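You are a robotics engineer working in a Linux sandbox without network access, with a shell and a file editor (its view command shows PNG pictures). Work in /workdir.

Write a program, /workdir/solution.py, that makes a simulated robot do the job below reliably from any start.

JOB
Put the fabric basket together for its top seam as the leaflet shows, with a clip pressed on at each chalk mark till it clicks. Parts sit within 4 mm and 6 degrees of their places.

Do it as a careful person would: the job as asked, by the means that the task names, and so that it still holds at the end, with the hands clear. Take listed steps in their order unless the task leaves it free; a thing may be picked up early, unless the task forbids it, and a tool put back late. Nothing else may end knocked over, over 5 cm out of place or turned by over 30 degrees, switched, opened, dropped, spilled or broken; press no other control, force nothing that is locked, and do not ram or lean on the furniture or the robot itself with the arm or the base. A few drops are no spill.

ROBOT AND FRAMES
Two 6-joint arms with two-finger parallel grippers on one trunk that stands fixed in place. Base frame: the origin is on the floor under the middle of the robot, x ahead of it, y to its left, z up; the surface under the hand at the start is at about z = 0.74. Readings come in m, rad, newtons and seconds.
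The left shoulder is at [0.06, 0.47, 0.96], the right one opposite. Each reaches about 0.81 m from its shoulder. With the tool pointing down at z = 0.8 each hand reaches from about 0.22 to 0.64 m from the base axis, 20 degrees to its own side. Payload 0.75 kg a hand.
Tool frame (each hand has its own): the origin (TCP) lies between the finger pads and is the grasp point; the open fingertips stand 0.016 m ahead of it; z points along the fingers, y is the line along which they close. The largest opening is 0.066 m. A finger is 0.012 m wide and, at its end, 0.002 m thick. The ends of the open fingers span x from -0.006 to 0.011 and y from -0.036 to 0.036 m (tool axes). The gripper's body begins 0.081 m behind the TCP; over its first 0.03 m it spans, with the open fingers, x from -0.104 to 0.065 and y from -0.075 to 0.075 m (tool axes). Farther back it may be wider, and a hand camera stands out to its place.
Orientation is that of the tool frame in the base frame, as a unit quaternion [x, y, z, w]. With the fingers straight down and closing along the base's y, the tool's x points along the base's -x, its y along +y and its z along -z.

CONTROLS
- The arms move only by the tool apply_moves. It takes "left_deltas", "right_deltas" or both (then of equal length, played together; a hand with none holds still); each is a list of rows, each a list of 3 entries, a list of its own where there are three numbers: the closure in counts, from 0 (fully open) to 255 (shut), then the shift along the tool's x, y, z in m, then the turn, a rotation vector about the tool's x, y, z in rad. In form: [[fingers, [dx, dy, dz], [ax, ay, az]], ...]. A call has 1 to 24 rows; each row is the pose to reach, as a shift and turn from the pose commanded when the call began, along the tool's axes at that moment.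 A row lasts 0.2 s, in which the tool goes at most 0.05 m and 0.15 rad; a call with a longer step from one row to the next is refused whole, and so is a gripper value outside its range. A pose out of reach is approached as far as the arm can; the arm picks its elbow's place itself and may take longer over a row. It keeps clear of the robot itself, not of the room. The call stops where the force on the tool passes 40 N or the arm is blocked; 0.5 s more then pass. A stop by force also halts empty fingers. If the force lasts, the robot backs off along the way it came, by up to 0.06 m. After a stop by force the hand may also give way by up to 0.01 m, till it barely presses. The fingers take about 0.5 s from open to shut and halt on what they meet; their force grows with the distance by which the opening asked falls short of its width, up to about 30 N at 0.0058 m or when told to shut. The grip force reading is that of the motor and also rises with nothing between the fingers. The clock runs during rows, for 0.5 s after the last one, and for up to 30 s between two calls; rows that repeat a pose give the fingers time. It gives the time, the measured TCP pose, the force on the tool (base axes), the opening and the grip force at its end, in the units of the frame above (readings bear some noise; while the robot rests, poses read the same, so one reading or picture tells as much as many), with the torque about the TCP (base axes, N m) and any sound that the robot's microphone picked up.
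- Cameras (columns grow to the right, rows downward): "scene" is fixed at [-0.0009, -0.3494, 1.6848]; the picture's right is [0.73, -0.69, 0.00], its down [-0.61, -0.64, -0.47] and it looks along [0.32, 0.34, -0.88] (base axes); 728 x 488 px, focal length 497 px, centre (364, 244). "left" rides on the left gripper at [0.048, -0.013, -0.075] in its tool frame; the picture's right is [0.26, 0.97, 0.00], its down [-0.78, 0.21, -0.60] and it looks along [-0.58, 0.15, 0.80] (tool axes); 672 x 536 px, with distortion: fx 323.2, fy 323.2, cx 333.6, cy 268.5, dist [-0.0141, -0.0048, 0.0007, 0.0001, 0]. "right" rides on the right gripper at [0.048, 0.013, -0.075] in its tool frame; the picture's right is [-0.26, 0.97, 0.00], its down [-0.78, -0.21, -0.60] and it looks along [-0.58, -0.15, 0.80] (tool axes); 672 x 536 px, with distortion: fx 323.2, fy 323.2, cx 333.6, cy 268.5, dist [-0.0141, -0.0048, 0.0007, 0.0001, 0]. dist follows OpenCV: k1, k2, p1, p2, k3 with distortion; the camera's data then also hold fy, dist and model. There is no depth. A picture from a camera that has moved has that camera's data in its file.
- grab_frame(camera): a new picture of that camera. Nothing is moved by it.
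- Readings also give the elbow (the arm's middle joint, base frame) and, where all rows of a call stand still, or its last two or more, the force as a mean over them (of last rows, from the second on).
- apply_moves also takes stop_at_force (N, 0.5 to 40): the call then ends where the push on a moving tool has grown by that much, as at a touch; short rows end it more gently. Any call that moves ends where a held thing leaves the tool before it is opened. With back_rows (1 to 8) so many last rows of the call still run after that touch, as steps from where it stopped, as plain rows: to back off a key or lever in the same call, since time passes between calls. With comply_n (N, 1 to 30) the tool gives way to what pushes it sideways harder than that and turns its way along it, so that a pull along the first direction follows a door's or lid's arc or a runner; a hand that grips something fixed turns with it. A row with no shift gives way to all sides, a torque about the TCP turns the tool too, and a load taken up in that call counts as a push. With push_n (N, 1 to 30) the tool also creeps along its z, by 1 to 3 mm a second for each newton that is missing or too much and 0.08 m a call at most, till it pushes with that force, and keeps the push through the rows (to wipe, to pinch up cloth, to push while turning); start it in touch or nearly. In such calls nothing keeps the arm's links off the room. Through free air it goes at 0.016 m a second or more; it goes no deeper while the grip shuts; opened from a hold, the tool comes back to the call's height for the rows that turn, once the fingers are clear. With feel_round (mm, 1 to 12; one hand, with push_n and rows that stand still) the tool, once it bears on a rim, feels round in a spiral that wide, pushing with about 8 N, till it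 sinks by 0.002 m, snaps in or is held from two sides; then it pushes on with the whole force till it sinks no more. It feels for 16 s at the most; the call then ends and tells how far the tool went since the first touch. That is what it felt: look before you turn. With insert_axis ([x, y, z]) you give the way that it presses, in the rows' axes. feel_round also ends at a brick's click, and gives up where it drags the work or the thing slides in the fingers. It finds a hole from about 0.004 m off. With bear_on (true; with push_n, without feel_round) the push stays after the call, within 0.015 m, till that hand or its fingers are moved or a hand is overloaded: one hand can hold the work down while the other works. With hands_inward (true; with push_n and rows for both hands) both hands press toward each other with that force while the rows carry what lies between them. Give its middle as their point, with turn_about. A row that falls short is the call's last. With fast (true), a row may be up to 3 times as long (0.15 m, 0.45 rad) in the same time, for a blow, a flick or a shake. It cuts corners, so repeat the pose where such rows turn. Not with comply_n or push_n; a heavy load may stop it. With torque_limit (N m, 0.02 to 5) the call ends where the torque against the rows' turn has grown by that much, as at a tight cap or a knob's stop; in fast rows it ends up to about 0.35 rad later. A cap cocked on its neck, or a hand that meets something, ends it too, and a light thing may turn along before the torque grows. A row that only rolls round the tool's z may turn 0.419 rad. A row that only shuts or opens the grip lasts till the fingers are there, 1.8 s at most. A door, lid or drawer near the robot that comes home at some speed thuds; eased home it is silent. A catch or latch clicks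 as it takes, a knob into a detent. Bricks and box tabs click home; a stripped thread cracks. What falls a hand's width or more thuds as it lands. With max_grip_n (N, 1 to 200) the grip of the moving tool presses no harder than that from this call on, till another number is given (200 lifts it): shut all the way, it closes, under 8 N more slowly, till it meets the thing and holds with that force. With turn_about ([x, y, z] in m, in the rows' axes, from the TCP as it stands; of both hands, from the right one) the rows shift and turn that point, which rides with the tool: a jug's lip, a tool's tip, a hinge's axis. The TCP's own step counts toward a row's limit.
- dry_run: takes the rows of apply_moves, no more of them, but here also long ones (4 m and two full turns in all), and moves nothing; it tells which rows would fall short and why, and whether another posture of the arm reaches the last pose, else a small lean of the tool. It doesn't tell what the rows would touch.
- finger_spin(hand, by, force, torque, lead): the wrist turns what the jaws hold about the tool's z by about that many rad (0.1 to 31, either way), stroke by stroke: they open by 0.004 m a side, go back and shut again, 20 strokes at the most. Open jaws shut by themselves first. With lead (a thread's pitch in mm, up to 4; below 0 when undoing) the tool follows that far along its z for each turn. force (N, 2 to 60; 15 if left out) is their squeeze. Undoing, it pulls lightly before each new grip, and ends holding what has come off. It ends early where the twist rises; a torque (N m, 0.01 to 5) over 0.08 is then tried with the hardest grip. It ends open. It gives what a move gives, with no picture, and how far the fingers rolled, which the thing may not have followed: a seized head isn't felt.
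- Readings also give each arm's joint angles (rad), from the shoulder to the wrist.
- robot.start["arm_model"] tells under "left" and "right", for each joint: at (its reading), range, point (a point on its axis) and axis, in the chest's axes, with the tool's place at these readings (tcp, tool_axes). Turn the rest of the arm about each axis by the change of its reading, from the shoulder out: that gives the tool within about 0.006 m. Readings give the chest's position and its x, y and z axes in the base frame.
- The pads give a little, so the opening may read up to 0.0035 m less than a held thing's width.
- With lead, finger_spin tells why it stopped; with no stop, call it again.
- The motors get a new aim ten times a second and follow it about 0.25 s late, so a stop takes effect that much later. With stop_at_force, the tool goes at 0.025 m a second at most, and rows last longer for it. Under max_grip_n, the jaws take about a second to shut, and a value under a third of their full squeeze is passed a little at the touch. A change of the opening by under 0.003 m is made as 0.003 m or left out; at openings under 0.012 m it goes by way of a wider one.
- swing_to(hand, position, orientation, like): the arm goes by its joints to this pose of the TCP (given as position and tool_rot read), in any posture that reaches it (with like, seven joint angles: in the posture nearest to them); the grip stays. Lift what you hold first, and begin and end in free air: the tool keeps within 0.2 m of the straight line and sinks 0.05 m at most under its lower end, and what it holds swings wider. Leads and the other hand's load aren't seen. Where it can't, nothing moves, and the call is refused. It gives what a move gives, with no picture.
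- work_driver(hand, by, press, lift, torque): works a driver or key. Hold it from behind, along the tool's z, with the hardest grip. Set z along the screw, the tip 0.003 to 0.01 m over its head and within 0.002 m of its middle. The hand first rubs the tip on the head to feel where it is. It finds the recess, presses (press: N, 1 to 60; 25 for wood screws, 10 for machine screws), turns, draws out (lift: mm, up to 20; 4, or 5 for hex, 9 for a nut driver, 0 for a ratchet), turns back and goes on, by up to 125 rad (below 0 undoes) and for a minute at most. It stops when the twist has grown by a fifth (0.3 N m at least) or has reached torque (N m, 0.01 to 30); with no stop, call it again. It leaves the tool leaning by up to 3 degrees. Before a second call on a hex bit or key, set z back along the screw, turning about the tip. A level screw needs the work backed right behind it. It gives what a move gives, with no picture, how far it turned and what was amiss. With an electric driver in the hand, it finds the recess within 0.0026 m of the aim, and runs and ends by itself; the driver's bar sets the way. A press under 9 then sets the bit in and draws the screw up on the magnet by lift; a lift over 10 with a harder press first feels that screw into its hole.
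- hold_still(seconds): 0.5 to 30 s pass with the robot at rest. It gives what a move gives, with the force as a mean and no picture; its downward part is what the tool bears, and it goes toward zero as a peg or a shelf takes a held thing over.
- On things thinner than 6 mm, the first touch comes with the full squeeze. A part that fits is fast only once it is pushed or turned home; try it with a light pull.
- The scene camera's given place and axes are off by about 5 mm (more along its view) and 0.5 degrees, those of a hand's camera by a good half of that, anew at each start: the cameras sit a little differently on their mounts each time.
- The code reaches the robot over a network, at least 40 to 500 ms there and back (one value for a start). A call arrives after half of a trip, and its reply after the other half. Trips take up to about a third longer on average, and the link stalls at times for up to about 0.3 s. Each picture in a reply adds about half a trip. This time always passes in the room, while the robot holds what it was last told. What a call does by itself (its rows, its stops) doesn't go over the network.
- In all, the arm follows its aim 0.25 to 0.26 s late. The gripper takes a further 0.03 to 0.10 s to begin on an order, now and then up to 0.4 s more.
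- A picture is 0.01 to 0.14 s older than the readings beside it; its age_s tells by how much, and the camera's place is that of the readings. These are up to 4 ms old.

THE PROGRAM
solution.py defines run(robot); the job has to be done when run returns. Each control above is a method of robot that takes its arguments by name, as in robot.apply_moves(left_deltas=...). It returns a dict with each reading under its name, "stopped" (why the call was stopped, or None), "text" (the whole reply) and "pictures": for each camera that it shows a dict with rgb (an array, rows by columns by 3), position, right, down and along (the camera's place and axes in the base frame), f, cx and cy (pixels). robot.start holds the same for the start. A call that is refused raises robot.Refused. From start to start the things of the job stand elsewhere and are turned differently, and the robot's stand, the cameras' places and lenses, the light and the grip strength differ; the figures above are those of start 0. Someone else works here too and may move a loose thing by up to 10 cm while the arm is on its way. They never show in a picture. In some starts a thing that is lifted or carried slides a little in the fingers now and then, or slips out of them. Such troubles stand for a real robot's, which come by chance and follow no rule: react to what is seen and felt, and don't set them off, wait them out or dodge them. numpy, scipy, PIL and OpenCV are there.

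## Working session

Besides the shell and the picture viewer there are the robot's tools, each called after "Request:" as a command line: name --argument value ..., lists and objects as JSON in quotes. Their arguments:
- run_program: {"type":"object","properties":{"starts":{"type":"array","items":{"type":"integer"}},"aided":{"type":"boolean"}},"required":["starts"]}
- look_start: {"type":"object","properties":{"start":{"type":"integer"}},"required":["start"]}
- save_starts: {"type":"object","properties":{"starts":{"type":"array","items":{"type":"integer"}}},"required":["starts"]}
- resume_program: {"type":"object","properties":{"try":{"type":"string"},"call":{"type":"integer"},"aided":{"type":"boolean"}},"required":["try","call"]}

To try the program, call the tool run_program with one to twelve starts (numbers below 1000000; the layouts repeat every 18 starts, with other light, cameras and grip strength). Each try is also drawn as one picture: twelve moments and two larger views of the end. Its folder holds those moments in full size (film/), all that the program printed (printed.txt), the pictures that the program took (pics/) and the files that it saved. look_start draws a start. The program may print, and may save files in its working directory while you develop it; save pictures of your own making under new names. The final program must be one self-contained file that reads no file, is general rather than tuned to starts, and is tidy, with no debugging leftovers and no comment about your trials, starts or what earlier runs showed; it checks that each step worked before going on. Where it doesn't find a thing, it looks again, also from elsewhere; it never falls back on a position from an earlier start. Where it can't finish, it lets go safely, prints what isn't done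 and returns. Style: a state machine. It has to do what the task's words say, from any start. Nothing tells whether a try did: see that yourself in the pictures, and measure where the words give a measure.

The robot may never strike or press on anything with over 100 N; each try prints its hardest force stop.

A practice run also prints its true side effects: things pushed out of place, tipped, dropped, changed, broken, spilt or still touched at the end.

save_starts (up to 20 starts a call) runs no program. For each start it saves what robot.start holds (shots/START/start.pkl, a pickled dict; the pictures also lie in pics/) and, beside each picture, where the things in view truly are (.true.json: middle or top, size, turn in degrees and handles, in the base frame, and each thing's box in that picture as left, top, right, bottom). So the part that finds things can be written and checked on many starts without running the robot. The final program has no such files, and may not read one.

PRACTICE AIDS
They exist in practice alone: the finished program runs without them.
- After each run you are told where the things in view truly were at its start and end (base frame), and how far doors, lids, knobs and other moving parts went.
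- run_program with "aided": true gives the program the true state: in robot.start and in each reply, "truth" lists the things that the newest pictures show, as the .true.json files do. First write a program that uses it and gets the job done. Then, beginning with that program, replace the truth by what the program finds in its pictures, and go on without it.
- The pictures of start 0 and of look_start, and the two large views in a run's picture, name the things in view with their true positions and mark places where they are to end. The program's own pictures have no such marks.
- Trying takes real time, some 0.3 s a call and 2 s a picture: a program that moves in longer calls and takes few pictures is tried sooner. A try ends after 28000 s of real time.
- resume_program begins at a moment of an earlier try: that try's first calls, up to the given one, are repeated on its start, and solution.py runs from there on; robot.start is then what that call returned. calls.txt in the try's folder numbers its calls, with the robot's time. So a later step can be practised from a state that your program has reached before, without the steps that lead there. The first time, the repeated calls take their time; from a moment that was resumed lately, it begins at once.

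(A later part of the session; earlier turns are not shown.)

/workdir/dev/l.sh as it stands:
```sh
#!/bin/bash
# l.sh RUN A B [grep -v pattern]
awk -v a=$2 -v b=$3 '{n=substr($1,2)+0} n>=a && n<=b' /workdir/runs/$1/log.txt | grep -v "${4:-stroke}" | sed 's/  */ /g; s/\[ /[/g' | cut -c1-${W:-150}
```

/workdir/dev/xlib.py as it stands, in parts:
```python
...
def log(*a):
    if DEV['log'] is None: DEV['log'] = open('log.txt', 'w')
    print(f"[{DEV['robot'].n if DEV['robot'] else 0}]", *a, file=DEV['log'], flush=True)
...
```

```bash
cd /workdir; grep -h "SETBACK" runs/0[34]*/log.txt | sed -E 's/^\[[0-9]+\] *//' | cut -c1-130 | sed -E 's/[0-9]+(\.[0-9]+)?/N/g' | sort | uniq -c | sort -rn | head -50; echo; grep -h "##" runs/0[234]*/log.txt | sed -E 's/^\[[0-9]+\] *//' | cut -c1-150 | sed -E 's/[0-9]+(\.[0-9]+)?/N/g' | sort | uniq -c | sort -rn | head -30
```

```text
     48 SETBACK in take_clip: there is no room to take this clip
     35 SETBACK in lower_sheet: it does not go in
     20 SETBACK in carry_clip: there is no room to put this clip down
     14 SETBACK in check_insert: the pad sat too high
     12 SETBACK in take_clip: there is no clip at this spot
     12 SETBACK in put_sheet: the part does not hang in the hand as it should
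     11 SETBACK in put_insert: the shell is not where it was
     11 SETBACK in put_insert: the part does not hang in the hand as it should
     11 SETBACK in put_insert: the basket is not where it was
     10 SETBACK in press_clip: the clip has not clicked
      9 SETBACK in put_basket: the part does not hang in the hand as it should
      9 SETBACK in check_insert: the pad is not seen in the shell
      8 SETBACK in check_insert: the shell is not found
      7 SETBACK in lower_pad: it does not go in
      6 SETBACK in lower_lining: it does not go in
      5 SETBACK in take_clip: the clip is no longer there
      4 SETBACK in take_clip: the grip has missed
      4 SETBACK in press_clip: the clip does not come over its mark
      4 SETBACK in press_clip: the basket is not where it was
      4 SETBACK in lower_sheet: the handle has missed its gap
      4 SETBACK in find_basket: the shell is not found
      3 SETBACK in put_sheet: the basket is not where it was
      3 SETBACK in lower_sheet: stopped in row N (right hand): the force on the tool changed by as much as was asked; the commanded pose 
      2 SETBACK in take_clip: stopped in row N (right hand): the force on the tool passed its limit at N N (the readings are from after t
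      2 SETBACK in take_clip: stopped in row N (right hand): the force on the tool passed its limit at N N (the readings are from after 
      2 SETBACK in lower_sheet: the short stiffener has missed its gap
      2 SETBACK in lower_sheet: the long stiffener has missed its gap
      2 SETBACK in lower_sheet: stopped in row N (right hand): the force on the tool changed by as much as was asked; the commanded pose n
      2 SETBACK in check_insert: the lining sat too high
      1 SETBACK in take_insert: the pad is no longer there
      1 SETBACK in take_insert: the lining is no longer there
      1 SETBACK in take_clip: something is in the way
      1 SETBACK in rest_clip: stopped in row N (right hand): the force on the tool passed its limit at N N (the readings are from after t
      1 SETBACK in rest_clip: something is in the way
      1 SETBACK in put_insert: stopped in row N (left hand): the held thing left the tool; the commanded pose is now the measured one
      1 SETBACK in put_insert: something is in the way
      1 SETBACK in find_clips: no loose clip is found
      1 SETBACK in find_basket: stopped in row N (right hand): the held thing left the tool; the commanded pose is now the measured one

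    388 ## None snap
     14 ## stopped in row N (left hand): the force on the tool changed by as much as was asked; the commanded pose now lies on the row's line, as far along a
      6 ## stopped in row N (right hand): the force on the tool changed by as much as was asked; the commanded pose now lies on the row's line, as far along a
      3 ## stopped in row N (right hand): the force on the tool passed its limit at N N (the readings are from after the stop); the commanded pose is now the
      3 ## stopped in row N (right hand): the force on the tool passed its limit at N N (the readings are from after the stop); the commanded pose is now th
      3 ## stopped in row N (right hand): the force on the tool changed by as much as was asked; the commanded pose now lies on the row's line, as far along 
      3 ## stopped in row N (left hand): the force on the tool changed by as much as was asked; the commanded pose now lies on the row's line, as far along as
      1 ## stopped in row N (right hand): the held thing left the tool; the commanded pose is now the measured one pop, thud, thud
      1 ## stopped in row N (right hand): the arm was blocked (upper arm on something outside); the commanded pose is now the measured one None
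      1 ## stopped in row N (left hand): the held thing left the tool; the commanded pose is now the measured one None
      1 ## None thud, thud
      1 ## None thud
```

```bash
cd /workdir; grep -n "held thing left\|thud" runs/0*/log.txt | cut -c1-200; grep -l "held thing left" runs/*/printed.txt runs/*/calls.txt 2>/dev/null | head
```

```text
runs/030_start6/log.txt:578:[505]    ## stopped in row 12 (right hand): the held thing left the tool; the commanded pose is now the measured one pop, thud, thud
runs/030_start6/log.txt:579:[505] SETBACK in find_basket: stopped in row 12 (right hand): the held thing left the tool; the commanded pose is now the measured one
runs/031_start36/log.txt:26:[31]    ## stopped in row 5 (left hand): the held thing left the tool; the commanded pose is now the measured one None
runs/031_start36/log.txt:27:[31] SETBACK in put_insert: stopped in row 5 (left hand): the held thing left the tool; the commanded pose is now the measured one
runs/033_start41/log.txt:209:[210]    ## None thud, thud
runs/038_start55/log.txt:376:[349]    ## None thud
runs/010_start0/printed.txt
runs/030_start6/printed.txt
runs/031_start36/printed.txt
```

```bash
cd /workdir; python3 - <<'E'
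import glob,re
import numpy as np
# large in-hand changes in the last batches
for f in sorted(glob.glob('runs/04[12]_*/log.txt')+glob.glob('runs/038_*/log.txt')):
    st=''
    for l in open(f):
        if 'STATE' in l: st=l.split()[2]
        if 'in hand' in l:
            m=re.findall(r'\[([-\d\.\se]+)\]',l)
            try:
                p=np.array(m[1].split(),float); r=np.array(m[2].split(),float)
            except Exception: continue
            if np.abs(p).max()>3.5 or np.abs(r).max()>2.5: print(f[5:16],st,' '.join(l.split())[:120])
E
```

```text
038_start54 put_sheet [144] in hand 1.00 72 [ 5.02 -0.18 -1.69] rot [-0.11 -3.82 -0.1 ]
038_start54 put_sheet [264] in hand 1.00 68 [ 6.19 -0.05 -1.7 ] rot [ 0.17 -3.18 -0.06]
038_start55 lower_sheet [142] in hand 1.00 37 [ 4.55 0.65 -2.02] rot [ 0.43 -3.37 0.05]
038_start55 put_sheet [269] in hand 1.00 65 [ 5.18 -0.25 -0.23] rot [-0.04 -2.89 0.08]
038_start55 put_sheet [308] in hand 0.94 51 [-5.77 -0.54 2.02] rot [-0.32 2.67 0.19]
038_start57 put_insert [59] in hand 0.87 61 [ 3.5 0.35 -1.08] rot [ 0.06 -3.17 -0.19]
038_start59 put_sheet [323] in hand 0.98 45 [-9.04 -0.46 5.8 ] rot [-0.26 4.93 0.1 ]
038_start59 lower_sheet [336] in hand 0.81 39 [ 2.44 0.16 -1.21] rot [ 0.03 -4.97 -0.03]
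038_start59 put_sheet [339] in hand 1.00 46 [-2.75 -0.28 1.18] rot [-0.1 5.11 0.11]
038_start60 press_clip [587] in hand 0.86 33 [-4.11 0.02 0.95] rot [0.1 7.99 0. ] tilt 8 true 3 [ 0. -9. -3.]
038_start60 press_clip [589] in hand 0.87 31 [-4.12 0.1 0.95] rot [0.11 7.99 0.01] tilt 0 true 5 [ 0. -9. -3.]
038_start62 put_basket [97] in hand 0.80 36 [ 3.78 -0.73 5.03] rot [ 3.94 -0.97 0.12]
038_start68 put_sheet [143] in hand 0.89 65 [ 9.65 -0.67 -3.28] rot [-0.27 -3.53 -0.12]
038_start68 put_sheet [147] in hand 0.96 73 [ 3.91 0.2 -3.58] rot [ 0.45 -1.94 -0.2 ]
038_start70 put_sheet [323] in hand 1.00 46 [-10.41 -0.17 4.94] rot [-0.07 6.9 0.14]
041_start55 put_sheet [168] in hand 0.94 67 [ 5.51 -0.37 -2.9 ] rot [-0.1 -3.8 -0.12]
041_start55 put_sheet [262] in hand 0.94 46 [ 9.1 -0.25 0.26] rot [-0.14 -8.88 -0.05]
041_start55 put_sheet [265] in hand 0.89 41 [-4.39 0.16 0.22] rot [ 0.28 0.38 -0.2 ]
041_start55 lower_sheet [276] in hand 1.00 21 [ 3.99 0.15 -1.11] rot [ 0.11 -0.18 0.1 ]
041_start57 put_sheet [263] in hand 0.96 46 [10.48 -0.2 0.38] rot [ -0.08 -10.62 -0.03]
041_start57 put_sheet [328] in hand 1.00 43 [-12.3 -0.08 4.34] rot [-0.01 7.87 0.12]
041_start68 put_basket [148] in hand 0.57 41 [ 0.17 -3.64 1.29] rot [-2.15 -0.2 -0.13]
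041_start68 put_sheet [269] in hand 0.86 38 [-3.62 0.07 0.64] rot [ 0.06 0.26 -0.12]
041_start70 put_basket [140] in hand 0.76 42 [ 2.98 -2.13 7.64] rot [ 1.3 -0.82 -0.03]
041_start72 put_sheet [238] in hand 0.96 48 [ 5.36 -0.38 -2.1 ] rot [-0.23 -5.67 -0.1 ]
041_start76 put_sheet [174] in hand 0.97 66 [-3.74 -0.2 -2.97] rot [ 0.17 1.73 -0.14]
042_start10 put_insert [62] in hand 0.91 48 [-0.05 -0.32 -5.72] rot [-0.17 0.05 0.12]
042_start10 put_basket [106] in hand 0.56 24 [-0.57 -5.69 0.58] rot [-1.69 0.33 -0.4 ]
042_start10 put_sheet [156] in hand 0.97 67 [ 5.03 -0.16 -1.26] rot [-0.15 -2.68 -0.08]
042_start10 put_sheet [189] in hand 0.97 71 [ 5.85 -0.41 -3.9 ] rot [-0.01 -2.95 -0.21]
042_start10 put_sheet [324] in hand 1.00 66 [ 6.73 -0.22 -0.95] rot [-0.07 -3.12 -0.04]
042_start10 press_clip [376] in hand 0.85 31 [-1.96 0.1 0.08] rot [0.08 8. 0.01] tilt 8 true 1 [ -6. -11. -6.]
042_start10 press_clip [379] in hand 0.85 28 [-1.95 0.1 0.08] rot [0.07 8. 0.01] tilt 0 true 6 [ -7. -11. -5.]
042_start93 put_sheet [131] in hand 0.97 74 [11.16 -0.66 -5.83] rot [ 0.01 -4.55 -0.15]
042_start97 put_basket [111] in hand 0.84 36 [ 3.51 -1.43 5.09] rot [ 1.75 -0.99 0.25]
042_start98 put_basket [110] in hand 0.81 44 [ 3.43 -2.89 5.69] rot [ 1.66 -1.04 0.15]
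```

```bash
cd /workdir; W=170 dev/l.sh 031_start36 15 45 xxx; echo; grep -n "held thing left" -B3 -A3 runs/010_start0/printed.txt | cut -c1-200 | head -30; echo; W=170 dev/l.sh 038_start55 335 356; echo;  W=170 dev/l.sh 033_start41 195 215
```

```text
[15] locate shell 0 0.97 234 [438.06 74.3 736.13] yaw 85.5 lean [-0.1 -1.71]
[15] learn [437.46 62.39 740.03] yaw 85.8 lean [-0.01 -0.09] [0. -0.12 -0.32 -1.12 -0.74 -0.08]
[17] locate shell 0 0.94 220 [438.98 61.08 744.57] yaw 86.2 lean [-0.4 0.23]
[17] learn [439.6 60.28 740.14] yaw 86.9 lean [-0.29 0.1 ] [0. 0.83 -1.21 -1.15 -0.63 -0.81]
[19] locate shell 0 0.97 233 [436.97 62.4 740.04] yaw 86.9 lean [0.77 -0.37]
[19] learn [438.34 62.59 739.99] yaw 87.3 lean [0.56 -0.28] [0.02 0.61 -0.8 -1.06 -1.02 -1.22]
[21] locate shell 0 0.95 226 [439.13 60.36 740.38] yaw 87.2 lean [-0.16 0.26]
[21] learn [438.33 61.02 740.05] yaw 87.2 lean [-0.04 0.2 ] [0.02 0.57 -0.76 -1.16 -0.91 -1.18]
[21] STATE take_insert t=44
[23] locate lining 0 0.93 155 [474.36 361.73 748.58] yaw 81.0 lean [0.11 -0.27]
[26] before 0.88 156 [2.53 0.49 -0.25] rot [0.31 0.16 -0.24]
[27] stroke [2.28 3.6 2.53] [18.79 -9.73 4.28]
[28] stroke [0.45 0.07 0.31] [-1.02 1.8 -1.12]
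[29] grasp [54.3 62.3 88. ] rot [180. -0. 0.] [-0.06 0.47 -1.72] rot [0.17 -0.16 -0.09] 0.0022
[30] STATE put_insert t=62
[31] ## stopped in row 5 (left hand): the held thing left the tool; the commanded pose is now the measured one None
[31] SETBACK in put_insert: stopped in row 5 (left hand): the held thing left the tool; the commanded pose is now the measured one
[31] STATE recover t=64
[33] STATE take_insert t=67
[36] locate lining 0 0.95 163 [450.16 402.24 751.21] yaw 77.2 lean [3.09 0.09]
[38] locate lining 1 0.89 143 [451.14 402.21 751.41] yaw 77.7 lean [2.28 0.06]
[41] before 0.74 133 [1.82 1.05 0.95] rot [0.29 0.42 -0.37]
[42] stroke [-0.33 -0.08 0.8 ] [2.13 -3.45 4.81]
[43] grasp [54.3 62.3 88. ] rot [180. -0. 0.] [-0.59 0.11 -2.13] rot [-0.02 -0.01 -0.02] 0.0022
[44] STATE put_insert t=86

55-    ~~~~~~~~~^^^^^^^^^^^^^^^^^^^^^^^^^^^^^^^^^^^^^^^^^^^^^^^^^^^^^^^^^^^^^^^^^^^^^^^^^^^^^^^^^^^^^^^^^^^^^^
56-  File "solution.py", line 504, in play
57-    raise Blocked(self.reply['stopped'])
58:<run_path>.Blocked: stopped in row 4 (left hand): the held thing left the tool; the commanded pose is now the measured one

[335] locate shell 5 0.42 92 [490.34 -445.67 741.89] yaw -59.0 lean [-0.06 -0.65]
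[337] locate shell 6 0.05 8 [488.79 -452.36 739.14] yaw 0.3 lean [-0. 0.08]
[339] locate shell 7 0.03 6 [493.56 -471.35 740.37] yaw -1.5 lean [0.02 -0.1 ]
[339] SETBACK in find_basket: the shell is not found
[339] STATE recover t=784
[339] STATE put_sheet t=784
[341] basket 0.04 7 [0.82 2.37 0.13] rot [-0.06 0.01 0.51]
[341] SETBACK in put_sheet: the basket is not where it was
[341] STATE recover t=790
[342] STATE find_basket t=793
[344] locate shell 0 0.06 10 [503.67 -469.5 740.42] yaw -0.8 lean [0.17 -0.07]
[346] locate shell 1 0.05 14 [477.08 -469.71 738.9 ] yaw -0.3 lean [-0.25 -0.05]
[348] locate shell 2 0.09 24 [499.96 -450.25 739.5 ] yaw -0.4 lean [0.14 0.01]
[349] ## None thud
[350] locate shell 3 0.40 108 [410.91 -341.88 740.26] yaw 81.2 lean [-1.8 0.2]
[352] locate shell 4 0.03 7 [504.08 -480.16 740.1 ] yaw 0.4 lean [0.13 -0.23]
[354] locate shell 5 0.00 1 [492.25 -466.09 739.99] yaw -0.5 lean [0. 0.]
[356] locate shell 6 0.02 3 [486.45 -450.86 739.91] yaw 0.9 lean [-0.06 0.16]

[198] STATE check_sheet t=367
[199] TRUE basket shell [0.43, -0.47, 0.79] -180.0 0 [0.74, 0.84]
[199] TRUE long stiffener [0.432, -0.535, 0.79] 0.0 0 [0.744, 0.836]
[199] TRUE short stiffener [0.622, -0.3, 0.777] -90.0 0 [0.748, 0.806]
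[199] TRUE basket handle [0.519, -0.138, 0.8] -90.0 0 [0.748, 0.852]
[199] TRUE long stiffener [0.431, -0.405, 0.79] 0.0 0 [0.744, 0.836]
[199] TRUE short stiffener [0.521, -0.469, 0.773] -90.0 0 [0.744, 0.802]
[199] TRUE basket handle [0.519, -0.282, 0.8] -90.0 0 [0.748, 0.852]
[199] STATE take_sheet t=367
[202] rack 0.88 112 [-0.86 0.04 -0.89] rot [-0.05 -0.13 -0.17]
[202] sheet 0.96 72 [0.76 0.53 0.51] rot [0.04 -0.04 -0. ]
[209] grasp [-13.08 0. 55. ] rot [-177.27 0. -31.26] [1.87 1.18 -3.31] rot [-0.12 0.27 0.02] 0.0012
[210] ## None thud, thud
[210] lifted [0.66 0.03 -5.79] [4.3 0.8 -4.5]
[210] STATE put_sheet t=392
[212] basket 0.97 143 [-0.03 -3.26 -0.34] rot [-0.22 -0.11 0.19]
[212] in hand 0.97 57 [-1.14 -0.43 0.88] rot [-0.51 0.62 -0.08]
```

```bash
cd /workdir; cat src/b_vision.py
```

```text
# ---------------------------------------------------------------- pictures

def ramp(x, low, high):
    return np.clip((x - low) / (high - low), 0, 1)


class Shot:
    """A picture with its camera model and soft colour classes."""

    def __init__(self, picture, camera=None, balance=(1, 1, 1)):
        self.rgb = picture['rgb'] * np.array(balance, np.float32)
        self.h, self.w = self.rgb.shape[:2]
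        u, _, v = np.linalg.svd(np.column_stack([picture[k] for k in ('right', 'down', 'along')]))
        self.read = Pose(picture['position'], u @ v)
        self.camera = camera or self.read
        self.f = np.array([picture['f'], picture.get('fy', picture['f'])])
        self.c = np.array([picture['cx'], picture['cy']]) - 0.5
        self.dist = np.array(picture.get('dist', np.zeros(5)), float)
        self.free = np.ones((self.h, self.w), np.float32)
        self.maps = {}

    def distort(self, x):
        k1, k2, p1, p2, k3 = self.dist
        a, b = x[..., 0], x[..., 1]
        r2 = np.minimum(a * a + b * b, 4.0)
        k = 1 + r2 * (k1 + r2 * (k2 + r2 * k3))
        return np.stack([a * k + 2 * p1 * a * b + p2 * (r2 + 2 * a * a),
                         b * k + p1 * (r2 + 2 * b * b) + 2 * p2 * a * b], -1)

    def project(self, points):
        x = (points - self.camera.p) @ self.camera.R
        return self.distort(x[..., :2] / np.maximum(x[..., 2:], 1e-3)) * self.f + self.c

    def rays(self, pixels):
        seen = (np.asarray(pixels, float) - self.c) / self.f
        x = seen.copy()
        for _ in range(4):
            x += seen - self.distort(x)
        return unit(np.concatenate([x, np.ones_like(x[..., :1])], -1) @ self.camera.R.T)

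    def on_level(self, pixels, z):
        d = self.rays(pixels)
        return self.camera.p + d * (z - self.camera.p[2]) / np.minimum(d[..., 2:], -1e-3)

    def sample(self, image, pixels):
        at = np.asarray(pixels, np.float32)
        rows = at.reshape(-1, at.shape[-2] if at.ndim > 2 else 1, 2)
        got = cv2.remap(image, rows, None, cv2.INTER_LINEAR, borderMode=cv2.BORDER_CONSTANT)
        return got.reshape(at.shape[:-1] + image.shape[2:])

    def uncovered(self, things):
        """The part of the picture that neither the fingers nor some things hide."""
        free = self.free.copy()
        for model, pose in things:
            for at in np.clip(self.project(pose(model.corners)), -2000, 2000):
                cv2.fillConvexPoly(free, cv2.convexHull(np.round(at).astype(np.int32)), 0)
        return free

    def colour(self, name):
        if name not in self.maps:
            r, g, b = cv2.split(cv2.GaussianBlur(self.rgb, (0, 0), 0.7))
            top = np.maximum(np.maximum(r, g), b) + 8
            if name == 'red':
                m = ramp((r - g) / top, 0.16, 0.3) * ramp((g - b) / np.maximum(r - b, 1), 0.5, 0.3)
            elif name == 'deep red':
                m = self.colour('red') * ramp((r - g) / top, 0.15, 0.45)
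            elif name == 'lit red':
                m = (r - g / 2) / 70
            elif name == 'pink':
                m = ramp((r + b - 2 * g) / top, -0.02, 0.2)
            elif name == 'green':
                m = ramp((g - r) / top, 0.02, 0.2) * ramp((g - b) / top, 0.06, 0.17)
            elif name == 'stripes':
                level = np.log(r + 15)
                slope = np.hypot(cv2.Sobel(level, -1, 1, 0), cv2.Sobel(level, -1, 0, 1))
                busy = cv2.medianBlur(np.clip(400 * slope, 0, 255).astype(np.uint8), 11)
                m = ramp(busy, 32.0, 70.0) * ramp(cv2.GaussianBlur((r - b) / top, (0, 0), 2), 0.27, 0.17)
            elif name == 'felt':
                m = ramp((r - b) / top, 0.2, 0.05) * ramp(g / np.percentile(g[self.free > 0], 70), 0.85, 0.65)
            elif name == 'cool':
                m = ramp((r - g) / top, 0.4, 0.0)
            elif name == 'warm':
                m = ramp((r - b) / top, 0.0, 0.4)
            elif name == 'light':
                m = np.log(g + 12) / 1.2
            self.maps[name] = m.astype(np.float32)
        return self.maps[name]


CORNERS = np.array([[x, y, z] for x in (-0.5, 0.5) for y in (-0.5, 0.5) for z in (0, 1)])
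BOX_EDGES = np.array([(a, b) for a in range(8) for b in range(a) if a ^ b in (1, 2, 4)])


class Model:
    """A rigid thing made of blocks (given in mm), with the outline samples that a camera may see of it."""

    def __init__(self, spacing=4.0):
        self.spacing = spacing
        self.blocks, self.rows = [], []

    def block(self, low, high, kind, rounding=0.0, outline='xyz', margin=0.0, spacing=None, place=Pose()):
        low, high, r = np.minimum(low, high), np.maximum(low, high), rounding
        self.blocks.append((place((low + high) / 2) / 1000, (high - low) / 2000, place.R, kind))
        for axis in ['xyz'.index(a) for a in outline]:
            i, j = (axis + 1) % 3, (axis + 2) % 3
            for si in (-1, 1):
                for sj in (-1, 1):
                    a = np.zeros(3)
                    a[i] = high[i] - r if si > 0 else low[i] + r
                    a[j] = high[j] - r if sj > 0 else low[j] + r
                    b = a.copy()
                    a[axis], b[axis] = low[axis] + r + margin, high[axis] - r - margin
                    self.edge(place(a), place(b), si * place.R[:, i], sj * place.R[:, j], r, kind, spacing)
        return self

    def edge(self, a, b, n1, n2, r, kind, spacing=None):
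        """An edge between faces with the normals n1 and n2, rounded with radius r about a-b."""
        a, b = np.array(a, float), np.array(b, float)
        n = max(1, int(round(np.linalg.norm(b - a) / (spacing or self.spacing))))
        for s in (np.arange(n) + 0.5) / n:
            self.rows.append(((a + s * (b - a)) / 1000, unit(b - a), n1, n2, r / 1000, kind))

    def done(self):
        self.P, self.T, self.N1, self.N2, self.r, self.of = (np.array(c) for c in zip(*self.rows))
        self.middle, self.half, self.axes, self.kind = (np.array(c) for c in zip(*self.blocks))
        self.corners = self.middle[:, None] + ((2 * CORNERS - [0, 0, 1]) * self.half[:, None]) @ self.axes.transpose(0, 2, 1)
        self.bounds = np.array([self.corners.min((0, 1)), self.corners.max((0, 1))])
        return self

    def hit(self, origin, d):
        """Distance to, and kind of, the first block along each ray."""
        start = np.einsum('bi,bij->bj', origin - self.middle, self.axes)
        way = (d @ self.axes).transpose(1, 0, 2)
        inv = 1 / np.where(np.abs(way) < 1e-9, 1e-9, way)
        t1, t2 = (-self.half - start) * inv, (self.half - start) * inv
        near, far = np.minimum(t1, t2).max(2), np.maximum(t1, t2).min(2)
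        near = np.where((near < far) & (near > 0), near, np.inf)
        first = near.argmin(1)
        depth = near[np.arange(len(d)), first]
        return depth, np.where(np.isfinite(depth), self.kind[first], '')

    def depth_in(self, points):
        """How deep each point lies in the model; outside, minus its distance."""
        d = np.abs(((points[None] - self.middle[:, None]) @ self.axes)) - self.half[:, None]
        return -(np.linalg.norm(np.maximum(d, 0), axis=2) + np.minimum(d.max(2), 0)).min(0)


# What tells the inner side of an outline from its outer side: a colour class and its sign.
CONTRAST = {('red', ''): ('red', 1), ('red', 'cloth'): ('cool', -1), ('red', 'gap'): ('light', 1),
            ('chalk', 'red'): ('cool', 1), ('chalk', 'rim'): ('cool', 1), ('rim', ''): ('lit red', 1),
            ('cloth', ''): (None, 0), ('cloth', 'red'): ('cool', 1),
            ('cloth', 'gap'): ('light', 1), ('tab', 'red'): ('cool', 1), ('green', ''): ('green', 1),
            ('card', ''): (None, 0), ('card', 'red'): ('cool', 1), ('card', 'wood'): ('warm', -1),
            ('card', 'gap'): ('light', 1), ('card', 'felt'): ('light', 1),
            ('strap', ''): ('pink', 1), ('strap', 'red'): (None, 0),
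            ('wood', 'felt'): ('warm', 1), ('felt', 'wood'): ('warm', -1)}


def outline(shot, model, pose, others=()):
    """The visible outline samples: model points, picture places, outward normals, contrasts."""
    eye = pose.inv()(shot.camera.p)
    view = unit(model.P - eye)
    rim = (view * model.N1).sum(1) * (view * model.N2).sum(1) < 0
    T, r, of = model.T[rim], model.r[rim], model.of[rim]
    out = unit(np.cross(T, view[rim]))
    out *= np.sign((out * (model.N1 + model.N2)[rim]).sum(1))[:, None]
    P = model.P[rim] + r[:, None] * out
    if len(P) == 0:
        return P, P[:, :2], P[:, :2], []
    at = shot.project(pose(P))
    along = shot.project(pose(P + 0.001 * T)) - at
    normal = unit(along[:, ::-1] * [1, -1])
    normal *= np.sign((normal * (shot.project(pose(P + 0.001 * out)) - at)).sum(1))[:, None]
    depth = np.linalg.norm(P - eye, axis=1)
    keep = (shot.sample(shot.free, at) > 0.99) & (np.linalg.norm(along, axis=1) > 0.05 / depth)
    keep &= (pose(P) - shot.camera.p) @ shot.camera.R[:, 2] > 0.02
    P, of, at, normal, depth, out, r = (x[keep] for x in (P, of, at, normal, depth, out, r))
    sides = []
    for offset in (-0.0003 + 0 * r, 0.0004 + 0.42 * r + 0.002 * depth):
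        rays = unit(pose(P + offset[:, None] * out) - shot.camera.p)
        best, kind = np.full(len(P), np.inf), np.full(len(P), '', 'U8')
        for thing, place in ((model, pose),) + tuple(others):
            t, k = thing.hit(place.inv()(shot.camera.p), rays @ place.R)
            kind, best = np.where(t < best, k, kind), np.minimum(t, best)
        sides.append((best, kind))
    (near, inner), (beside, outer) = sides
    rules = [CONTRAST.get((a, b), CONTRAST.get((a, '')) if a != b else None) for a, b in zip(of, outer)]
    keep = (inner == of) & (near > depth - 0.02) & (beside > depth - 0.004)
    keep &= np.array([x is not None for x in rules], bool)
    return P[keep], at[keep], normal[keep], [x for x, k in zip(rules, keep) if k]


def edge_scores(shot, at, normal, rules, reach):
    """Along each sample's normal, in half pixels: the offsets, how well an edge fits there, and the colours."""
    s = np.arange(-reach - 3, reach + 3.25, 0.5)
    tangent = normal[:, ::-1] * [1, -1]
    lines = [at[:, None] + s[None, :, None] * normal[:, None] + k * tangent[:, None] for k in (-1, 0, 1)]
    rgb = sum(shot.sample(shot.rgb, x) for x in lines) / 3
    a, b = rgb[:, 5:-7], rgb[:, 7:-5]
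    change = np.linalg.norm(b - a, axis=2) / (0.5 * (a + b).max(2) + 25)
    score = np.tanh(4 * change) + 0.3 * np.minimum(change, 1)
    for name in {r[0] for r in rules} - {None}:
        rows = np.array([r[0] == name for r in rules])
        sign = np.array([r[1] for r in rules])[rows, None]
        m = sum(shot.sample(shot.colour(name), x[rows]) for x in lines) / 3
        drop = sign * (m[:, 2:-10] + m[:, 4:-8] - m[:, 8:-4] - m[:, 10:-2]) / 2
        score[rows] = score[rows] * 0.6 * ramp(drop, -0.15, 0.3) + 0.5 * ramp(drop, 0, 0.9)
    return s[6:-6], score * (shot.sample(shot.free, lines[1])[:, 6:-6] > 0.99), rgb


def find_edges(shot, at, normal, rules, reach):
    """For each sample, the offset of the best edge along its normal, and how clear that edge is."""
    s, score, rgb = edge_scores(shot, at, normal, rules, reach)
    best = (score * np.exp(-0.5 * (s / (1.2 * reach)) ** 2)).argmax(1)
    rows = np.arange(len(at))
    clear = score[rows, best] * (best > 0) * (best < len(s) - 1)
    window = rgb[rows[:, None], best[:, None] + np.arange(13)]
    across = unit(window[:, 9:12].mean(1) - window[:, 1:4].mean(1))
    slope = np.maximum((np.diff(window, axis=1) * across[:, None]).sum(2), 0) ** 2 + 1e-6
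    place = (np.arange(12) - 5.5) / 2
    offset = np.zeros(len(at))
    for _ in range(3):
        weight = slope * np.exp(-0.5 * ((place - offset[:, None]) / 1.3) ** 2)
        offset = (weight * place).sum(1) / weight.sum(1)
    return s[best] + offset, clear


def best_shift(s, score, J, middle, spread):
    """The small move that puts the most samples on edges at once, by a narrowing random search."""
    chance = np.random.default_rng(0)
    cover = np.linalg.inv(J.T @ J / len(J) / (0.4 * s[-1]) ** 2 + np.diag(spread ** -2))
    x, rows = np.zeros(6), np.arange(len(J))
    for _ in range(9):
        tries = x + chance.standard_normal((500, 6)) @ np.linalg.cholesky(cover).T
        tries[0] = x
        blur = np.clip(0.35 * np.sqrt(((J @ cover) * J).sum(1).mean()), 0.5, 4)
        wide = cv2.dilate(score, np.ones((1, 2 * int(blur) + 1)))
        soft = np.pad(cv2.GaussianBlur(wide, (0, 1), blur, sigmaY=0.1), ((0, 0), (1, 1)))
        cells = np.clip(np.round(2 * (tries @ J.T - s[0])).astype(int) + 1, 0, len(s) + 1)
        merit = 0.6 * soft[rows, cells].sum(1) - 0.5 * (((tries - middle) / spread) ** 2).sum(1)
        elite = tries[np.argsort(-merit)[:20]]
        x = 0.5 * (elite[0] + elite.mean(0))
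        cover = 0.2 * cover + 0.8 * (elite - x).T @ (elite - x) / len(elite)
    return x


class Fit:
    """A fitted pose, with the share and number of the outline samples that lie on edges."""

    def __init__(self, pose, share=0.0, count=0):
        self.pose, self.share, self.count = pose, share, count

    def merit(self, penalty=2.0):
        """The samples that lie on edges, less a multiple of those that don't."""
        return self.count * (1 + penalty - penalty / self.share) if self.count else -np.inf


def fit_outline(shot, model, pose, spread, reaches=(14, 6), others=(), anchor=None, pivot=(0, 0, 0)):
    """Moves a model until its outline lies on the picture's edges.

    spread: how far it may plausibly lie from the anchor, along (m) and about (rad) its own axes at the pivot.
    reaches: the widths (pixels) of the searches before the fine fit.
    """
    centre, spread = Pose(pivot), np.array(spread, float)
    anchor = (anchor or pose) * centre
    result = Fit(pose)

    def slopes():
        now = shot.project(pose(P))
        ways = list(np.eye(3)) + [np.cross(e, P - centre.p) for e in np.eye(3)]
        off = (pose * centre).inv() * anchor
        return now, np.stack([((shot.project(pose(P + 1e-5 * d)) - now) * normal).sum(1) / 1e-5 for d in ways], 1), \
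            np.r_[off.p, turn_of(off.R)]

    for stage, reach in enumerate(tuple(reaches) + (2.5, 2)):
        P, at, normal, rules = outline(shot, model, pose, others)
        if len(P) < 8:
            return Fit(pose)
        if stage < len(reaches):
            s, score, _ = edge_scores(shot, at, normal, rules, reach)
            x = best_shift(s, score.astype(np.float32), *slopes()[1:], spread)
            pose = pose * centre * Pose(x[:3], turn(x[3:])) * centre.inv()
            continue
        offset, clear = find_edges(shot, at, normal, rules, reach)
        goal = at + offset[:, None] * normal
        trust = ramp(clear, 0.1, 0.5)
        for width in (2.0, 1.3, 0.9, 0.7):
            now, J, middle = slopes()
            miss = ((goal - now) * normal).sum(1)
            weight = trust / (1 + (miss / width) ** 2) ** 2 / (0.5 + width) ** 2
            x = np.linalg.solve(J.T @ (J * weight[:, None]) + np.diag(spread ** -2),
                                J.T @ (weight * miss) + middle / spread ** 2)
            pose = pose * centre * Pose(x[:3], turn(x[3:])) * centre.inv()
        good = (np.abs(miss) < 1.2) & (trust > 0.3)
        result = Fit(pose, good.mean(), int(good.sum()))
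        result.debug = (now, goal, good, P, miss, normal)  #D
    return result


def box_sums(shot, images, size, places, level):
    """Sums of quarter-size images over the silhouettes of an upright box at many places (x, y, yaw), in m2."""
    c = CORNERS * size
    cos, sin = np.cos(places[:, 2:]), np.sin(places[:, 2:])
    corners = np.stack([places[:, :1] + cos * c[:, 0] - sin * c[:, 1], places[:, 1:2] + sin * c[:, 0] + cos * c[:, 1],
                        level + c[:, 2] + 0 * cos], -1)
    depth = (corners - shot.camera.p) @ shot.camera.R[:, 2]
    at = (shot.project(corners) / 4).astype(np.float32)
    h, w = images[0].shape
    top, bottom = np.clip(at[..., 1].min(1), 0, h - 0.01), np.clip(at[..., 1].max(1), 0, h - 0.01)
    rows = top[:, None] + (bottom - top)[:, None] * np.linspace(0.04, 0.96, 12, dtype=np.float32)
    a, b = at[:, BOX_EDGES[:, 0], None], at[:, BOX_EDGES[:, 1], None]
    t = (rows[:, None] - a[..., 1]) / (b[..., 1] - a[..., 1] + 1e-4)
    x, crossed = a[..., 0] + t * (b[..., 0] - a[..., 0]), (t >= 0) & (t <= 1)
    left = np.clip(np.where(crossed, x, w).min(1), 0, w).round().astype(int)
    right = np.maximum(np.clip(np.where(crossed, x, 0).max(1), 0, w).round().astype(int), left)
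    scale = (bottom - top) * (4 * depth.mean(1) / shot.f[0]) ** 2 * (depth.min(1) > 0.03)
    totals = [np.pad(image.cumsum(1), ((0, 0), (1, 0))) for image in images]
    return [(total[rows.astype(int), right] - total[rows.astype(int), left]).mean(1) * scale for total in totals]


def search_box(shots, colour, size, level, around, reach, count=3):
    """The likeliest places of an upright box of some colour, within reach of a point."""
    size, halo = np.array(size), np.array([0.04, 0.04, 0.03])
    images = [[cv2.resize(m, None, fx=0.25, fy=0.25, interpolation=cv2.INTER_AREA)
               for m in (shot.colour(colour) * shot.free, shot.free)] for shot in shots]

    def merit(places):
        total = 0
        for shot, pair in zip(shots, images):
            inside, area = box_sums(shot, pair, size, places, level)
            wide, = box_sums(shot, pair[:1], size + halo, places, level - 0.015)
            total = total + inside - 0.4 * area - 0.5 * (wide - inside)
        return total

    def grid(xs, yaws):
        return np.stack(np.meshgrid(xs, xs, yaws), -1).reshape(-1, 3)

    places = grid(np.arange(-reach, reach + 0.01, 0.025), rad(np.arange(0, 180, 22.5))) + [around[0], around[1], 0]
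    merits, found = merit(places), []
    for _ in range(count):
        best = places[merits.argmax()]
        merits[(np.hypot(*(places - best)[:, :2].T) < 0.06) & (np.abs(wrap(places[:, 2] - best[2], np.pi)) < 0.6)] = -1
        for step in (0.008, 0.003):
            near = best + grid(np.arange(-2, 3) * step, np.arange(-2, 3) * step * 15)
            best = near[merit(near).argmax()]
        found.append(flat(best[0], best[1], level, best[2]))
    return found


class Patch:
    """The part of a picture around a point, as evidence for a green thing: 1 for, -1 against, 0 where it may be hidden."""

    def __init__(self, shot, point, per_mm, others=()):
        self.shot, self.point, self.half = shot, point, int(50 * per_mm)
        self.reach = int(27 * per_mm)
        distance = np.linalg.norm(point - shot.camera.p)
        self.step = shot.f[0] / ((point - shot.camera.p) @ shot.camera.R[:, 2]) / 1000 / per_mm
        self.centre = shot.project(point)
        cells = np.arange(-self.half, self.half + 1)
        at = self.centre + self.step * np.stack(np.meshgrid(cells, cells), -1)
        self.green, seen = shot.sample(shot.colour('green'), at), shot.sample(shot.free, at)
        rays = shot.rays(at[::3, ::3])
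        for model, pose in others:
            depth, _ = model.hit(pose.inv()(shot.camera.p), rays.reshape(-1, 3) @ pose.R)
            level = shot.camera.p[2] + depth * rays[..., 2].ravel()
            hidden = ((depth < distance + 0.004) & (level > point[2] - 0.012)).reshape(rays.shape[:2])
            seen = seen * (1 - cv2.resize(cv2.dilate(hidden.astype(np.float32), np.ones((2, 2))), seen.shape))
        self.evidence = (self.green - (1 - self.green) * seen).astype(np.float32)
        self.area = per_mm ** -2

    def silhouette(self, model, pose, half):
        mask = np.zeros((2 * half + 1,) * 2, np.uint8)
        for at in (self.shot.project(pose(model.corners)) - self.centre) / self.step + half:
            cv2.fillConvexPoly(mask, cv2.convexHull(np.round(8 * at).astype(np.int32)), 1, cv2.LINE_8, 3)
        return mask.astype(np.float32)

    def scores(self, model, poses, shifts, slack):
        """The evidence (mm2) inside the silhouette, for each pose and each shift of it; slack is in cells."""
        at = (self.shot.project(self.point + shifts) - self.centre) / self.step + self.half - self.reach
        sums = (cv2.matchTemplate(self.evidence, self.silhouette(model, pose, self.reach), cv2.TM_CCORR) for pose in poses)
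        return self.area * np.array([self.shot.sample(cv2.dilate(s, np.ones((2 * slack + 1,) * 2)), at) for s in sums])

    def overlap(self, model, pose):
        """The share of the silhouette and of the green just around it on which both agree."""
        mask = self.silhouette(model, pose, self.half)
        near = cv2.dilate(mask, np.ones((self.reach // 3,) * 2))
        both = (mask * self.green).sum()
        return both / ((mask * np.abs(self.evidence)).sum() + ((near - mask) * self.green).sum() + 30 / self.area)


def best_match(patches, model, poses, shifts, slack=0, bonus=0.0):
    """The pose, shifted, whose silhouettes agree best with all patches, and its number."""
    scores = sum(patch.scores(model, poses, shifts, slack) for patch in patches) + bonus
    i, j = np.unravel_index(scores.argmax(), scores.shape)
    return poses[i].shifted(shifts[j]), i


def lattice(reach, step, a=(1, 0, 0), b=(0, 1, 0)):
    s = np.arange(-reach, reach + step / 2, step)
    return (s[:, None, None] * a + s[None, :, None] * b).reshape(-1, 3)
```

```bash
cd /workdir; cat src/c_models.py; cat dev/mk.py; cp solution.py /tmp/sol_042.py; mkdir -p keep; cp -r src keep/src_042
```

```text
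# ---------------------------------------------------------------- the parts (mm, origin under the middle)

TABLE, BOARD, RAIL, MAT, RIM = 0.74, 0.748, 0.753, 0.748, 0.1
MARKS = (-63, -21, 21, 63)
CLIP_RAILS, SLOTS = (-108, -48), (12, 66, 116)


def add_shell(m):
    m.block((-94, -69, 0), (94, 69, 4), 'red', outline='')
    for s in (-1, 1):
        m.block((-92, s * 70, 0.4), (92, s * 67, 100), 'red', 1.4, 'x', 5)
        m.block((s * 95, -67, 0.4), (s * 92, 67, 100), 'red', 1.4, 'y', 5)
        for x in MARKS:
            m.block((x - 1.35, s * 70.4, 72), (x + 1.35, s * 66.6, 100.4), 'chalk', spacing=3)
        for t in (-1, 1):
            m.edge((s * 88.7, t * 63.7, 6), (s * 88.7, t * 63.7, 94), (s, 0, 0), (0, t, 0), 6.3, 'red')
    return m


def mouth_model():
    """The inner edge of the shell's rim, and the chalk marks on it."""
    m = Model()
    for yaw, along, out in ((0, 87, 68.5), (180, 87, 68.5), (90, 62, 93.5), (270, 62, 93.5)):
        wall = flat(0, 0, 98.6, rad(yaw))
        m.block((-along - 5, out - 1.5, -1.4), (along + 5, out + 1.5, 1.4), 'rim', outline='', place=wall)
        m.edge(wall((-along, out, 0)), wall((along, out, 0)), wall.R @ [0, -0.1, 1], wall.R @ [0, -0.1, -1], 1.4, 'rim', 3)
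    for x, s in product(MARKS, (-1, 1)):
        m.block((x - 1.35, s * 70.4, 97), (x + 1.35, s * 66.6, 100.4), 'chalk', outline='y', spacing=1.3)
    return m.done()


def add_lining(m, z=0, ribs='xyz'):
    m.block((-87, -62, z), (87, 62, z + 3), 'cloth', outline='')
    for s in (-1, 1):
        m.block((-87, s * 63.5, z), (87, s * 61, z + 96), 'cloth', 1.1, 'x', 9)
        m.block((s * 88.5, -62, z), (s * 86, 62, z + 96), 'cloth', 1.1, 'y', 9)
        for t in (-1, 1):
            m.block((s * 86.5, t * 63.5, z + 5), (s * 78.5, t * 66.5, z + 94), 'cloth', 1, ribs)
            m.block((s * 88.5, t * 61.5, z + 5), (s * 91.5, t * 53.5, z + 94), 'cloth', 1, ribs)
    return m


def add_pad(m):
    m.block((-83.5, -58.5, 0), (83.5, 58.5, 4), 'red', 1.5, 'xy', 3)
    return m.block((-13, -2, 4), (13, 2, 34), 'tab', 1, spacing=2)


def basket_model(padded):
    m = add_lining(add_shell(Model()), 4, 'xy')
    for s in (-1, 1):
        m.block((-92, s * 67, 4), (92, s * 63.5, 94), 'gap', outline='')
        m.block((s * 92, -67, 4), (s * 88.5, 67, 94), 'gap', outline='')
    if padded:
        m.block((-83.5, -58.5, 7), (83.5, 58.5, 11), 'red', outline='')
    return m.done()


def rack_model():
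    m = Model(8).block((-142.5, -142.5, 0), (142.5, 142.5, 7.9), 'wood', outline='')
    m.block((-140.3, -140.3, 7.9), (140.3, 140.3, 8), 'felt', outline='xy', margin=3)
    for x in CLIP_RAILS:
        m.block((x - 4.2, -119.5, 8), (x + 4.2, 119.5, 32), 'wood', 0.6, 'xyz', 1.5)
    for x in SLOTS:
        for s in (-1, 1):
            m.block((x + s * 1.7, -140, 8), (x + s * 9, 140, 30), 'wood', 0.6, 'y', 2)
    return m.done()


def card_model(length, height):
    return Model(2.5).block((-length / 2, -1, 0), (length / 2, 1, height), 'card', 0.2, margin=0.5).done()


def handle_model():
    m = Model(2.5)
    for s in (-1, 1):
        m.block((s * 32, -1, 0), (s * 52, 1, 52), 'strap', 0.2, 'z', 0.5)
        for t in (-1, 1):
            m.edge((s * 33, t * 0.8, 0.2), (s * 51, t * 0.8, 0.2), (0, t, 0), (0, 0, -1), 0.2, 'strap')
    for a in rad(np.arange(-85, 90, 10)):
        m.block((-4.6, -1, 32), (4.6, 1, 52), 'strap', 0.2, 'x', 1.5, 3.5, Pose([0, 0, 52], ry(a)))
    return m.done()


def clip_model():
    m = Model(1.5).block((-7, -6, 19), (7, 6, 33), 'green', 0.1).block((-7, -7, 19), (7, 7, 22.75), 'green', 0.1, 'z')
    for s in (-1, 1):
        m.block((-7, s * 5.5, 3), (7, s * 8, 21), 'green', 0.1, 'xz')
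        m.block((-7, s * 6.7, 0), (7, s * 8, 3), 'green', 0.1)
    return m.done()


SHELL, LINING, PAD = add_shell(Model()).done(), add_lining(Model()).done(), add_pad(Model()).done()
MOUTH, LINED, BASKET = mouth_model(), basket_model(False), basket_model(True)
RACK, CLIP, HANDLE = rack_model(), clip_model(), handle_model()
LONG_CARD, SHORT_CARD = card_model(154, 92), card_model(104, 58)


def obstacle(*blocks):
    m = Model().block(*blocks[0], 'solid', outline='z', spacing=1000)
    for low, high in blocks[1:]:
        m.block(low, high, 'solid', outline='')
    return m.done()


WALLS = [((-95, s * 61, 0), (95, s * 71, 100)) for s in (-1, 1)] + [((s * 86, -70, 0), (s * 95, 70, 100)) for s in (-1, 1)]
BASKET_BULK = obstacle(((-95, -70, 0), (95, 70, 11)), ((-15, -4, 0), (15, 4, 42)), *WALLS)
HANDLE_BULK = obstacle(((-52, -3, 0), (52, 3, 82)), ((-38, -3, 0), (38, 3, 104)))
CLIP_BULK, SPOT_BULK = obstacle(((-7, -8, 0), (7, 8, 33))), obstacle(((-14, -14, 0), (14, 14, 43)))
SHELL_BULK, MAT_BULK = obstacle(*WALLS), obstacle(((-260, -180, 0), (260, 180, 110)))
HAND_BULK = obstacle(((-106, -76, -230), (66, 76, 16)))
SIDE_WALL = obstacle(((-600, -700, 0), (600, -432, 800)))
PLATE = obstacle(((-400, -700, 0), (184, 700, 92))), flat(0, 0, TABLE)
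STREWN_BULK = obstacle(((-200, -190, 0), (0, 230, 46)))


def rim_pattern(points):
    """For places (mm) on the rim's level: masks of the shell, the open gap, the lining, the marks and the rim's borders."""
    x, y = np.abs(points[..., 0]), np.abs(points[..., 1])
    out = np.hypot(np.maximum(x - 88.7, 0), np.maximum(y - 63.7, 0)) + np.minimum(np.maximum(x - 88.7, y - 63.7), 0) - 3.3
    into = 4.5 - np.hypot(np.maximum(x - 84, 0), np.maximum(y - 59, 0))
    ribs = (np.abs(x - 82.5) < 4) & (np.abs(y - 65) < 1.5) | (np.abs(x - 90) < 1.5) & (np.abs(y - 57.5) < 4)
    shell, chalk = np.abs(out - 1.5) < 1.5, np.abs(np.abs(x - 42) - 21) < 1.35
    borders = [b & (side * (x - y - 25) > 0) for b in (np.abs(out - 4) < 1, np.abs(into - 3.5) < 1) for side in (-1, 1)]
    return [shell & ~chalk, (out < 0) & (into < 0) & ~ribs, (np.abs(into - 1.25) < 1.25) | ribs, shell & chalk] + borders


def match_rim(shot, basket, spot, others, half=36, reach=12):
    """Shifts the basket till the pattern of its rim around a spot explains the picture's colours best.

    half is in mm, reach in quarters of a mm. The share of the fit is that of the colours' variance.
    """
    cells = np.arange(-4 * half, 4 * half + 1) / 4
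    grid = np.stack(np.meshgrid(cells, cells, [0]), -1)[:, :, 0] + 1000 * spot
    at = shot.project(basket(grid / 1000))
    seen = cv2.erode(shot.sample(shot.uncovered(others), at), np.ones((2 * reach + 1,) * 2)) > 0.99
    masks = [(m & seen).astype(np.float32)[reach:-reach, reach:-reach] for m in rim_pattern(grid)]
    n = np.array([m.sum() + 1e-3 for m in masks])[:, None, None]
    r, g, _ = cv2.split(shot.sample(shot.rgb, at))
    explained = total = 0
    for image in (np.maximum(r, g), np.maximum(r - g, 0)):
        sums = np.array([cv2.matchTemplate(image, m, cv2.TM_CCORR) for m in masks])
        mean = sums.sum(0) ** 2 / n.sum()
        explained += (sums ** 2 / n).sum(0) - mean
        total += cv2.matchTemplate(image ** 2, sum(masks), cv2.TM_CCORR) - mean
    shifts = lattice(reach / 4000, 0.00025, (0, 1, 0), (1, 0, 0))
    shares = (explained / (total + 1)).ravel()
    best = (shares - 4000 * (shifts ** 2).sum(1)).argmax()
    return Fit(basket * Pose(shifts[best]), shares[best], int(n[:3].min() / 16))
#!/usr/bin/env python3
"""mk.py [final] | [resume RUN CALL [STATE]] [extra.py]"""
import sys, glob, re, ast
a=sys.argv[1:]; src=''.join(open(f).read() for f in sorted(glob.glob('/workdir/src/*.py')))
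if a[:1]==['final']:
    src=''.join(l for l in src.splitlines(True) if not l.rstrip().endswith('#D'))
else:
    src=src.replace("    job, state = Job(robot), 'survey'\n",'')
    src+=open('/workdir/dev/xlib.py').read()
    for f in a:
        if f.endswith('.py'): src+=open(f).read()
    a=[x for x in a if not x.endswith('.py')]
    if a[:1]==['resume']:
        f=sorted(glob.glob(f'/workdir/runs/{a[1]}/c{int(a[2]):04d}_*.ck'))[0]; print(f)
        src+=f"\nRESUME=({open(f,'rb').read()!r},{int(a[2])},{(a[3] if len(a)>3 else None)!r})\n"
ast.parse(src); open('/workdir/solution.py','w').write(src); print(src.count('\n'),'lines')
```

```bash
cd /workdir; ls runs/042_start96/d066[0-9]* runs/042_start96/d067[0-9]* 2>/dev/null; W=170 dev/l.sh 042_start96 636 658 'stroke'; W=170 dev/l.sh 042_start96 700 720 'stroke'; python3 dev/mont.py -c 2 -s 0.9 runs/042_start96/d0666_*.jpg runs/042_start96/d0677_*.jpg
```

```text
runs/042_start96/d0662_basket.jpg
runs/042_start96/d0662_basket.pkl
runs/042_start96/d0662_over.jpg
runs/042_start96/d0662_over.pkl
runs/042_start96/d0666_basket.jpg
runs/042_start96/d0666_basket.pkl
runs/042_start96/d0666_over.jpg
runs/042_start96/d0666_over.pkl
runs/042_start96/d0675_basket.jpg
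runs/042_start96/d0675_basket.pkl
runs/042_start96/d0675_over.jpg
runs/042_start96/d0675_over.pkl
runs/042_start96/d0677_basket.jpg
runs/042_start96/d0677_basket.pkl
runs/042_start96/d0677_over.jpg
runs/042_start96/d0677_over.pkl
[636] in hand 0.85 54 [-0.42 -0. 0.78] rot [-0.25 -0.01 -0.01] tilt 1 true 1 [-0. -10. 1.]
[636] basket 0.65 45 [-1.13 1.85 0. ] rot [0.11 -0.09 0.15]
[636] miss [-1.79 1.13 20.05] rot [0.68 0.11 -0.01]
[638] in hand 0.85 50 [-0.44 0.1 0.77] rot [-0.08 -0.01 -0.02] tilt 0 true 0 [-1. -9. 1.]
[638] basket 0.63 37 [-0.23 -0.61 0.03] rot [-0.04 -0.05 0. ]
[638] miss [-0.07 -0.02 23.95] rot [-0.1 0.05 -0.13]
[639] sink [-0.12 0.06 0.76] [0.92 -2.92 -1.95] [1.8 -0.3 2.2]
[640] down [-0.23 -0.17 1.09] [-0.4 -0.5 5.4]
[641] ## None snap
[641] press 14 [-0.62 -0.08 -0.29] [-1.4 -0.6 16.9] snap
[644] STATE take_clip t=1437
[649] match [('upright', 99, 0, 0.88), ('upright', 84, 0, 0.77), ('upright', 99, 0, 0.87), ('upright', 67, 0, 0.74), ('upright', 111, 0, 0.83), ('on its head', 97, 0, 0.7
[649] clip upright [504.09 -36.95 740. ] yaw 99.0 lean [0. 0.] 0.88 [-1.97 -1.99 0. ]
[649] grip [-7.04 0. 40.18] rot [178.46 -0. 23.49] 15 15
[654] pinpoint 0.72 [0.12 -0.09 -1.96]
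[654] before [505.13 -34.47 739.44] yaw 99.0 lean [0. 0.] 0.85
[656] grasp [-7.04 0. 40.18] rot [178.46 -0. 23.49] [0.12 1.62 -5.01] rot [-0.5 0.02 -0.04] 0.0108
[657] STATE press_clip t=1467
[701] pinpoint 0.92 [1.37 0.63 -4.05]
[701] before [427.24 -9.61 735.95] yaw 34.5 lean [0. 0.] 0.84
[703] grasp [1.59 0. 41.7 ] rot [-0. 175. -0.] [-1.23 -0.5 -1.79] rot [0.19 -0.33 -0.04] 0.0109
[704] STATE press_clip t=1571
[706] in hand 0.86 60 [-0.42 -0.29 -0.03] rot [-0.13 0.01 0.03] tilt 0 true 0 [-0. -10. 2.]
[706] basket 0.83 48 [-0.79 0.22 -1.07] rot [-0.02 -0.06 -1.13]
[706] miss [-2.08 -1.91 40. ] rot [0.26 0.38 0.93]
[708] in hand 0.85 58 [-0.46 -0.22 -0.01] rot [0.09 0.01 0.04] tilt 0 true 1 [-0. -10. 1.]
[708] basket 0.80 44 [-0.74 1.16 0.31] rot [0.47 -0.22 0.02]
[708] miss [0.69 -0.88 20.71] rot [-0.37 -0. -0.05]
[709] sink [-0.02 0.61 0.08] [-1.58 -2.2 5.95] [1.7 0.3 2.4]
[710] down [-0.55 0.39 0.39] [1.6 -0.5 3.5]
[711] ## None snap
[711] press 14 [-0.24 0.57 -0.99] [2.6 -0.3 15.7] snap
[714] STATE finish t=1590
[717] TRUE basket shell [0.442, -0.469, 0.79] 178.0 0 [0.74, 0.84]
[717] TRUE binding clip [0.508, -0.408, 0.86] 178.0 1 [0.843, 0.876]
[717] TRUE binding clip [0.424, -0.403, 0.838] 179.0 0 [0.821, 0.854]
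[717] TRUE binding clip [0.461, -0.535, 0.838] 177.0 0 [0.821, 0.854]
[717] TRUE binding clip [0.377, -0.532, 0.838] -2.0 0 [0.821, 0.854]
[717] TRUE binding clip [0.466, -0.405, 0.838] -3.0 0 [0.821, 0.854]
[717] TRUE binding clip [0.382, -0.402, 0.838] 178.0 0 [0.821, 0.854]
[717] TRUE binding clip [0.503, -0.536, 0.838] 178.0 0 [0.821, 0.854]
```

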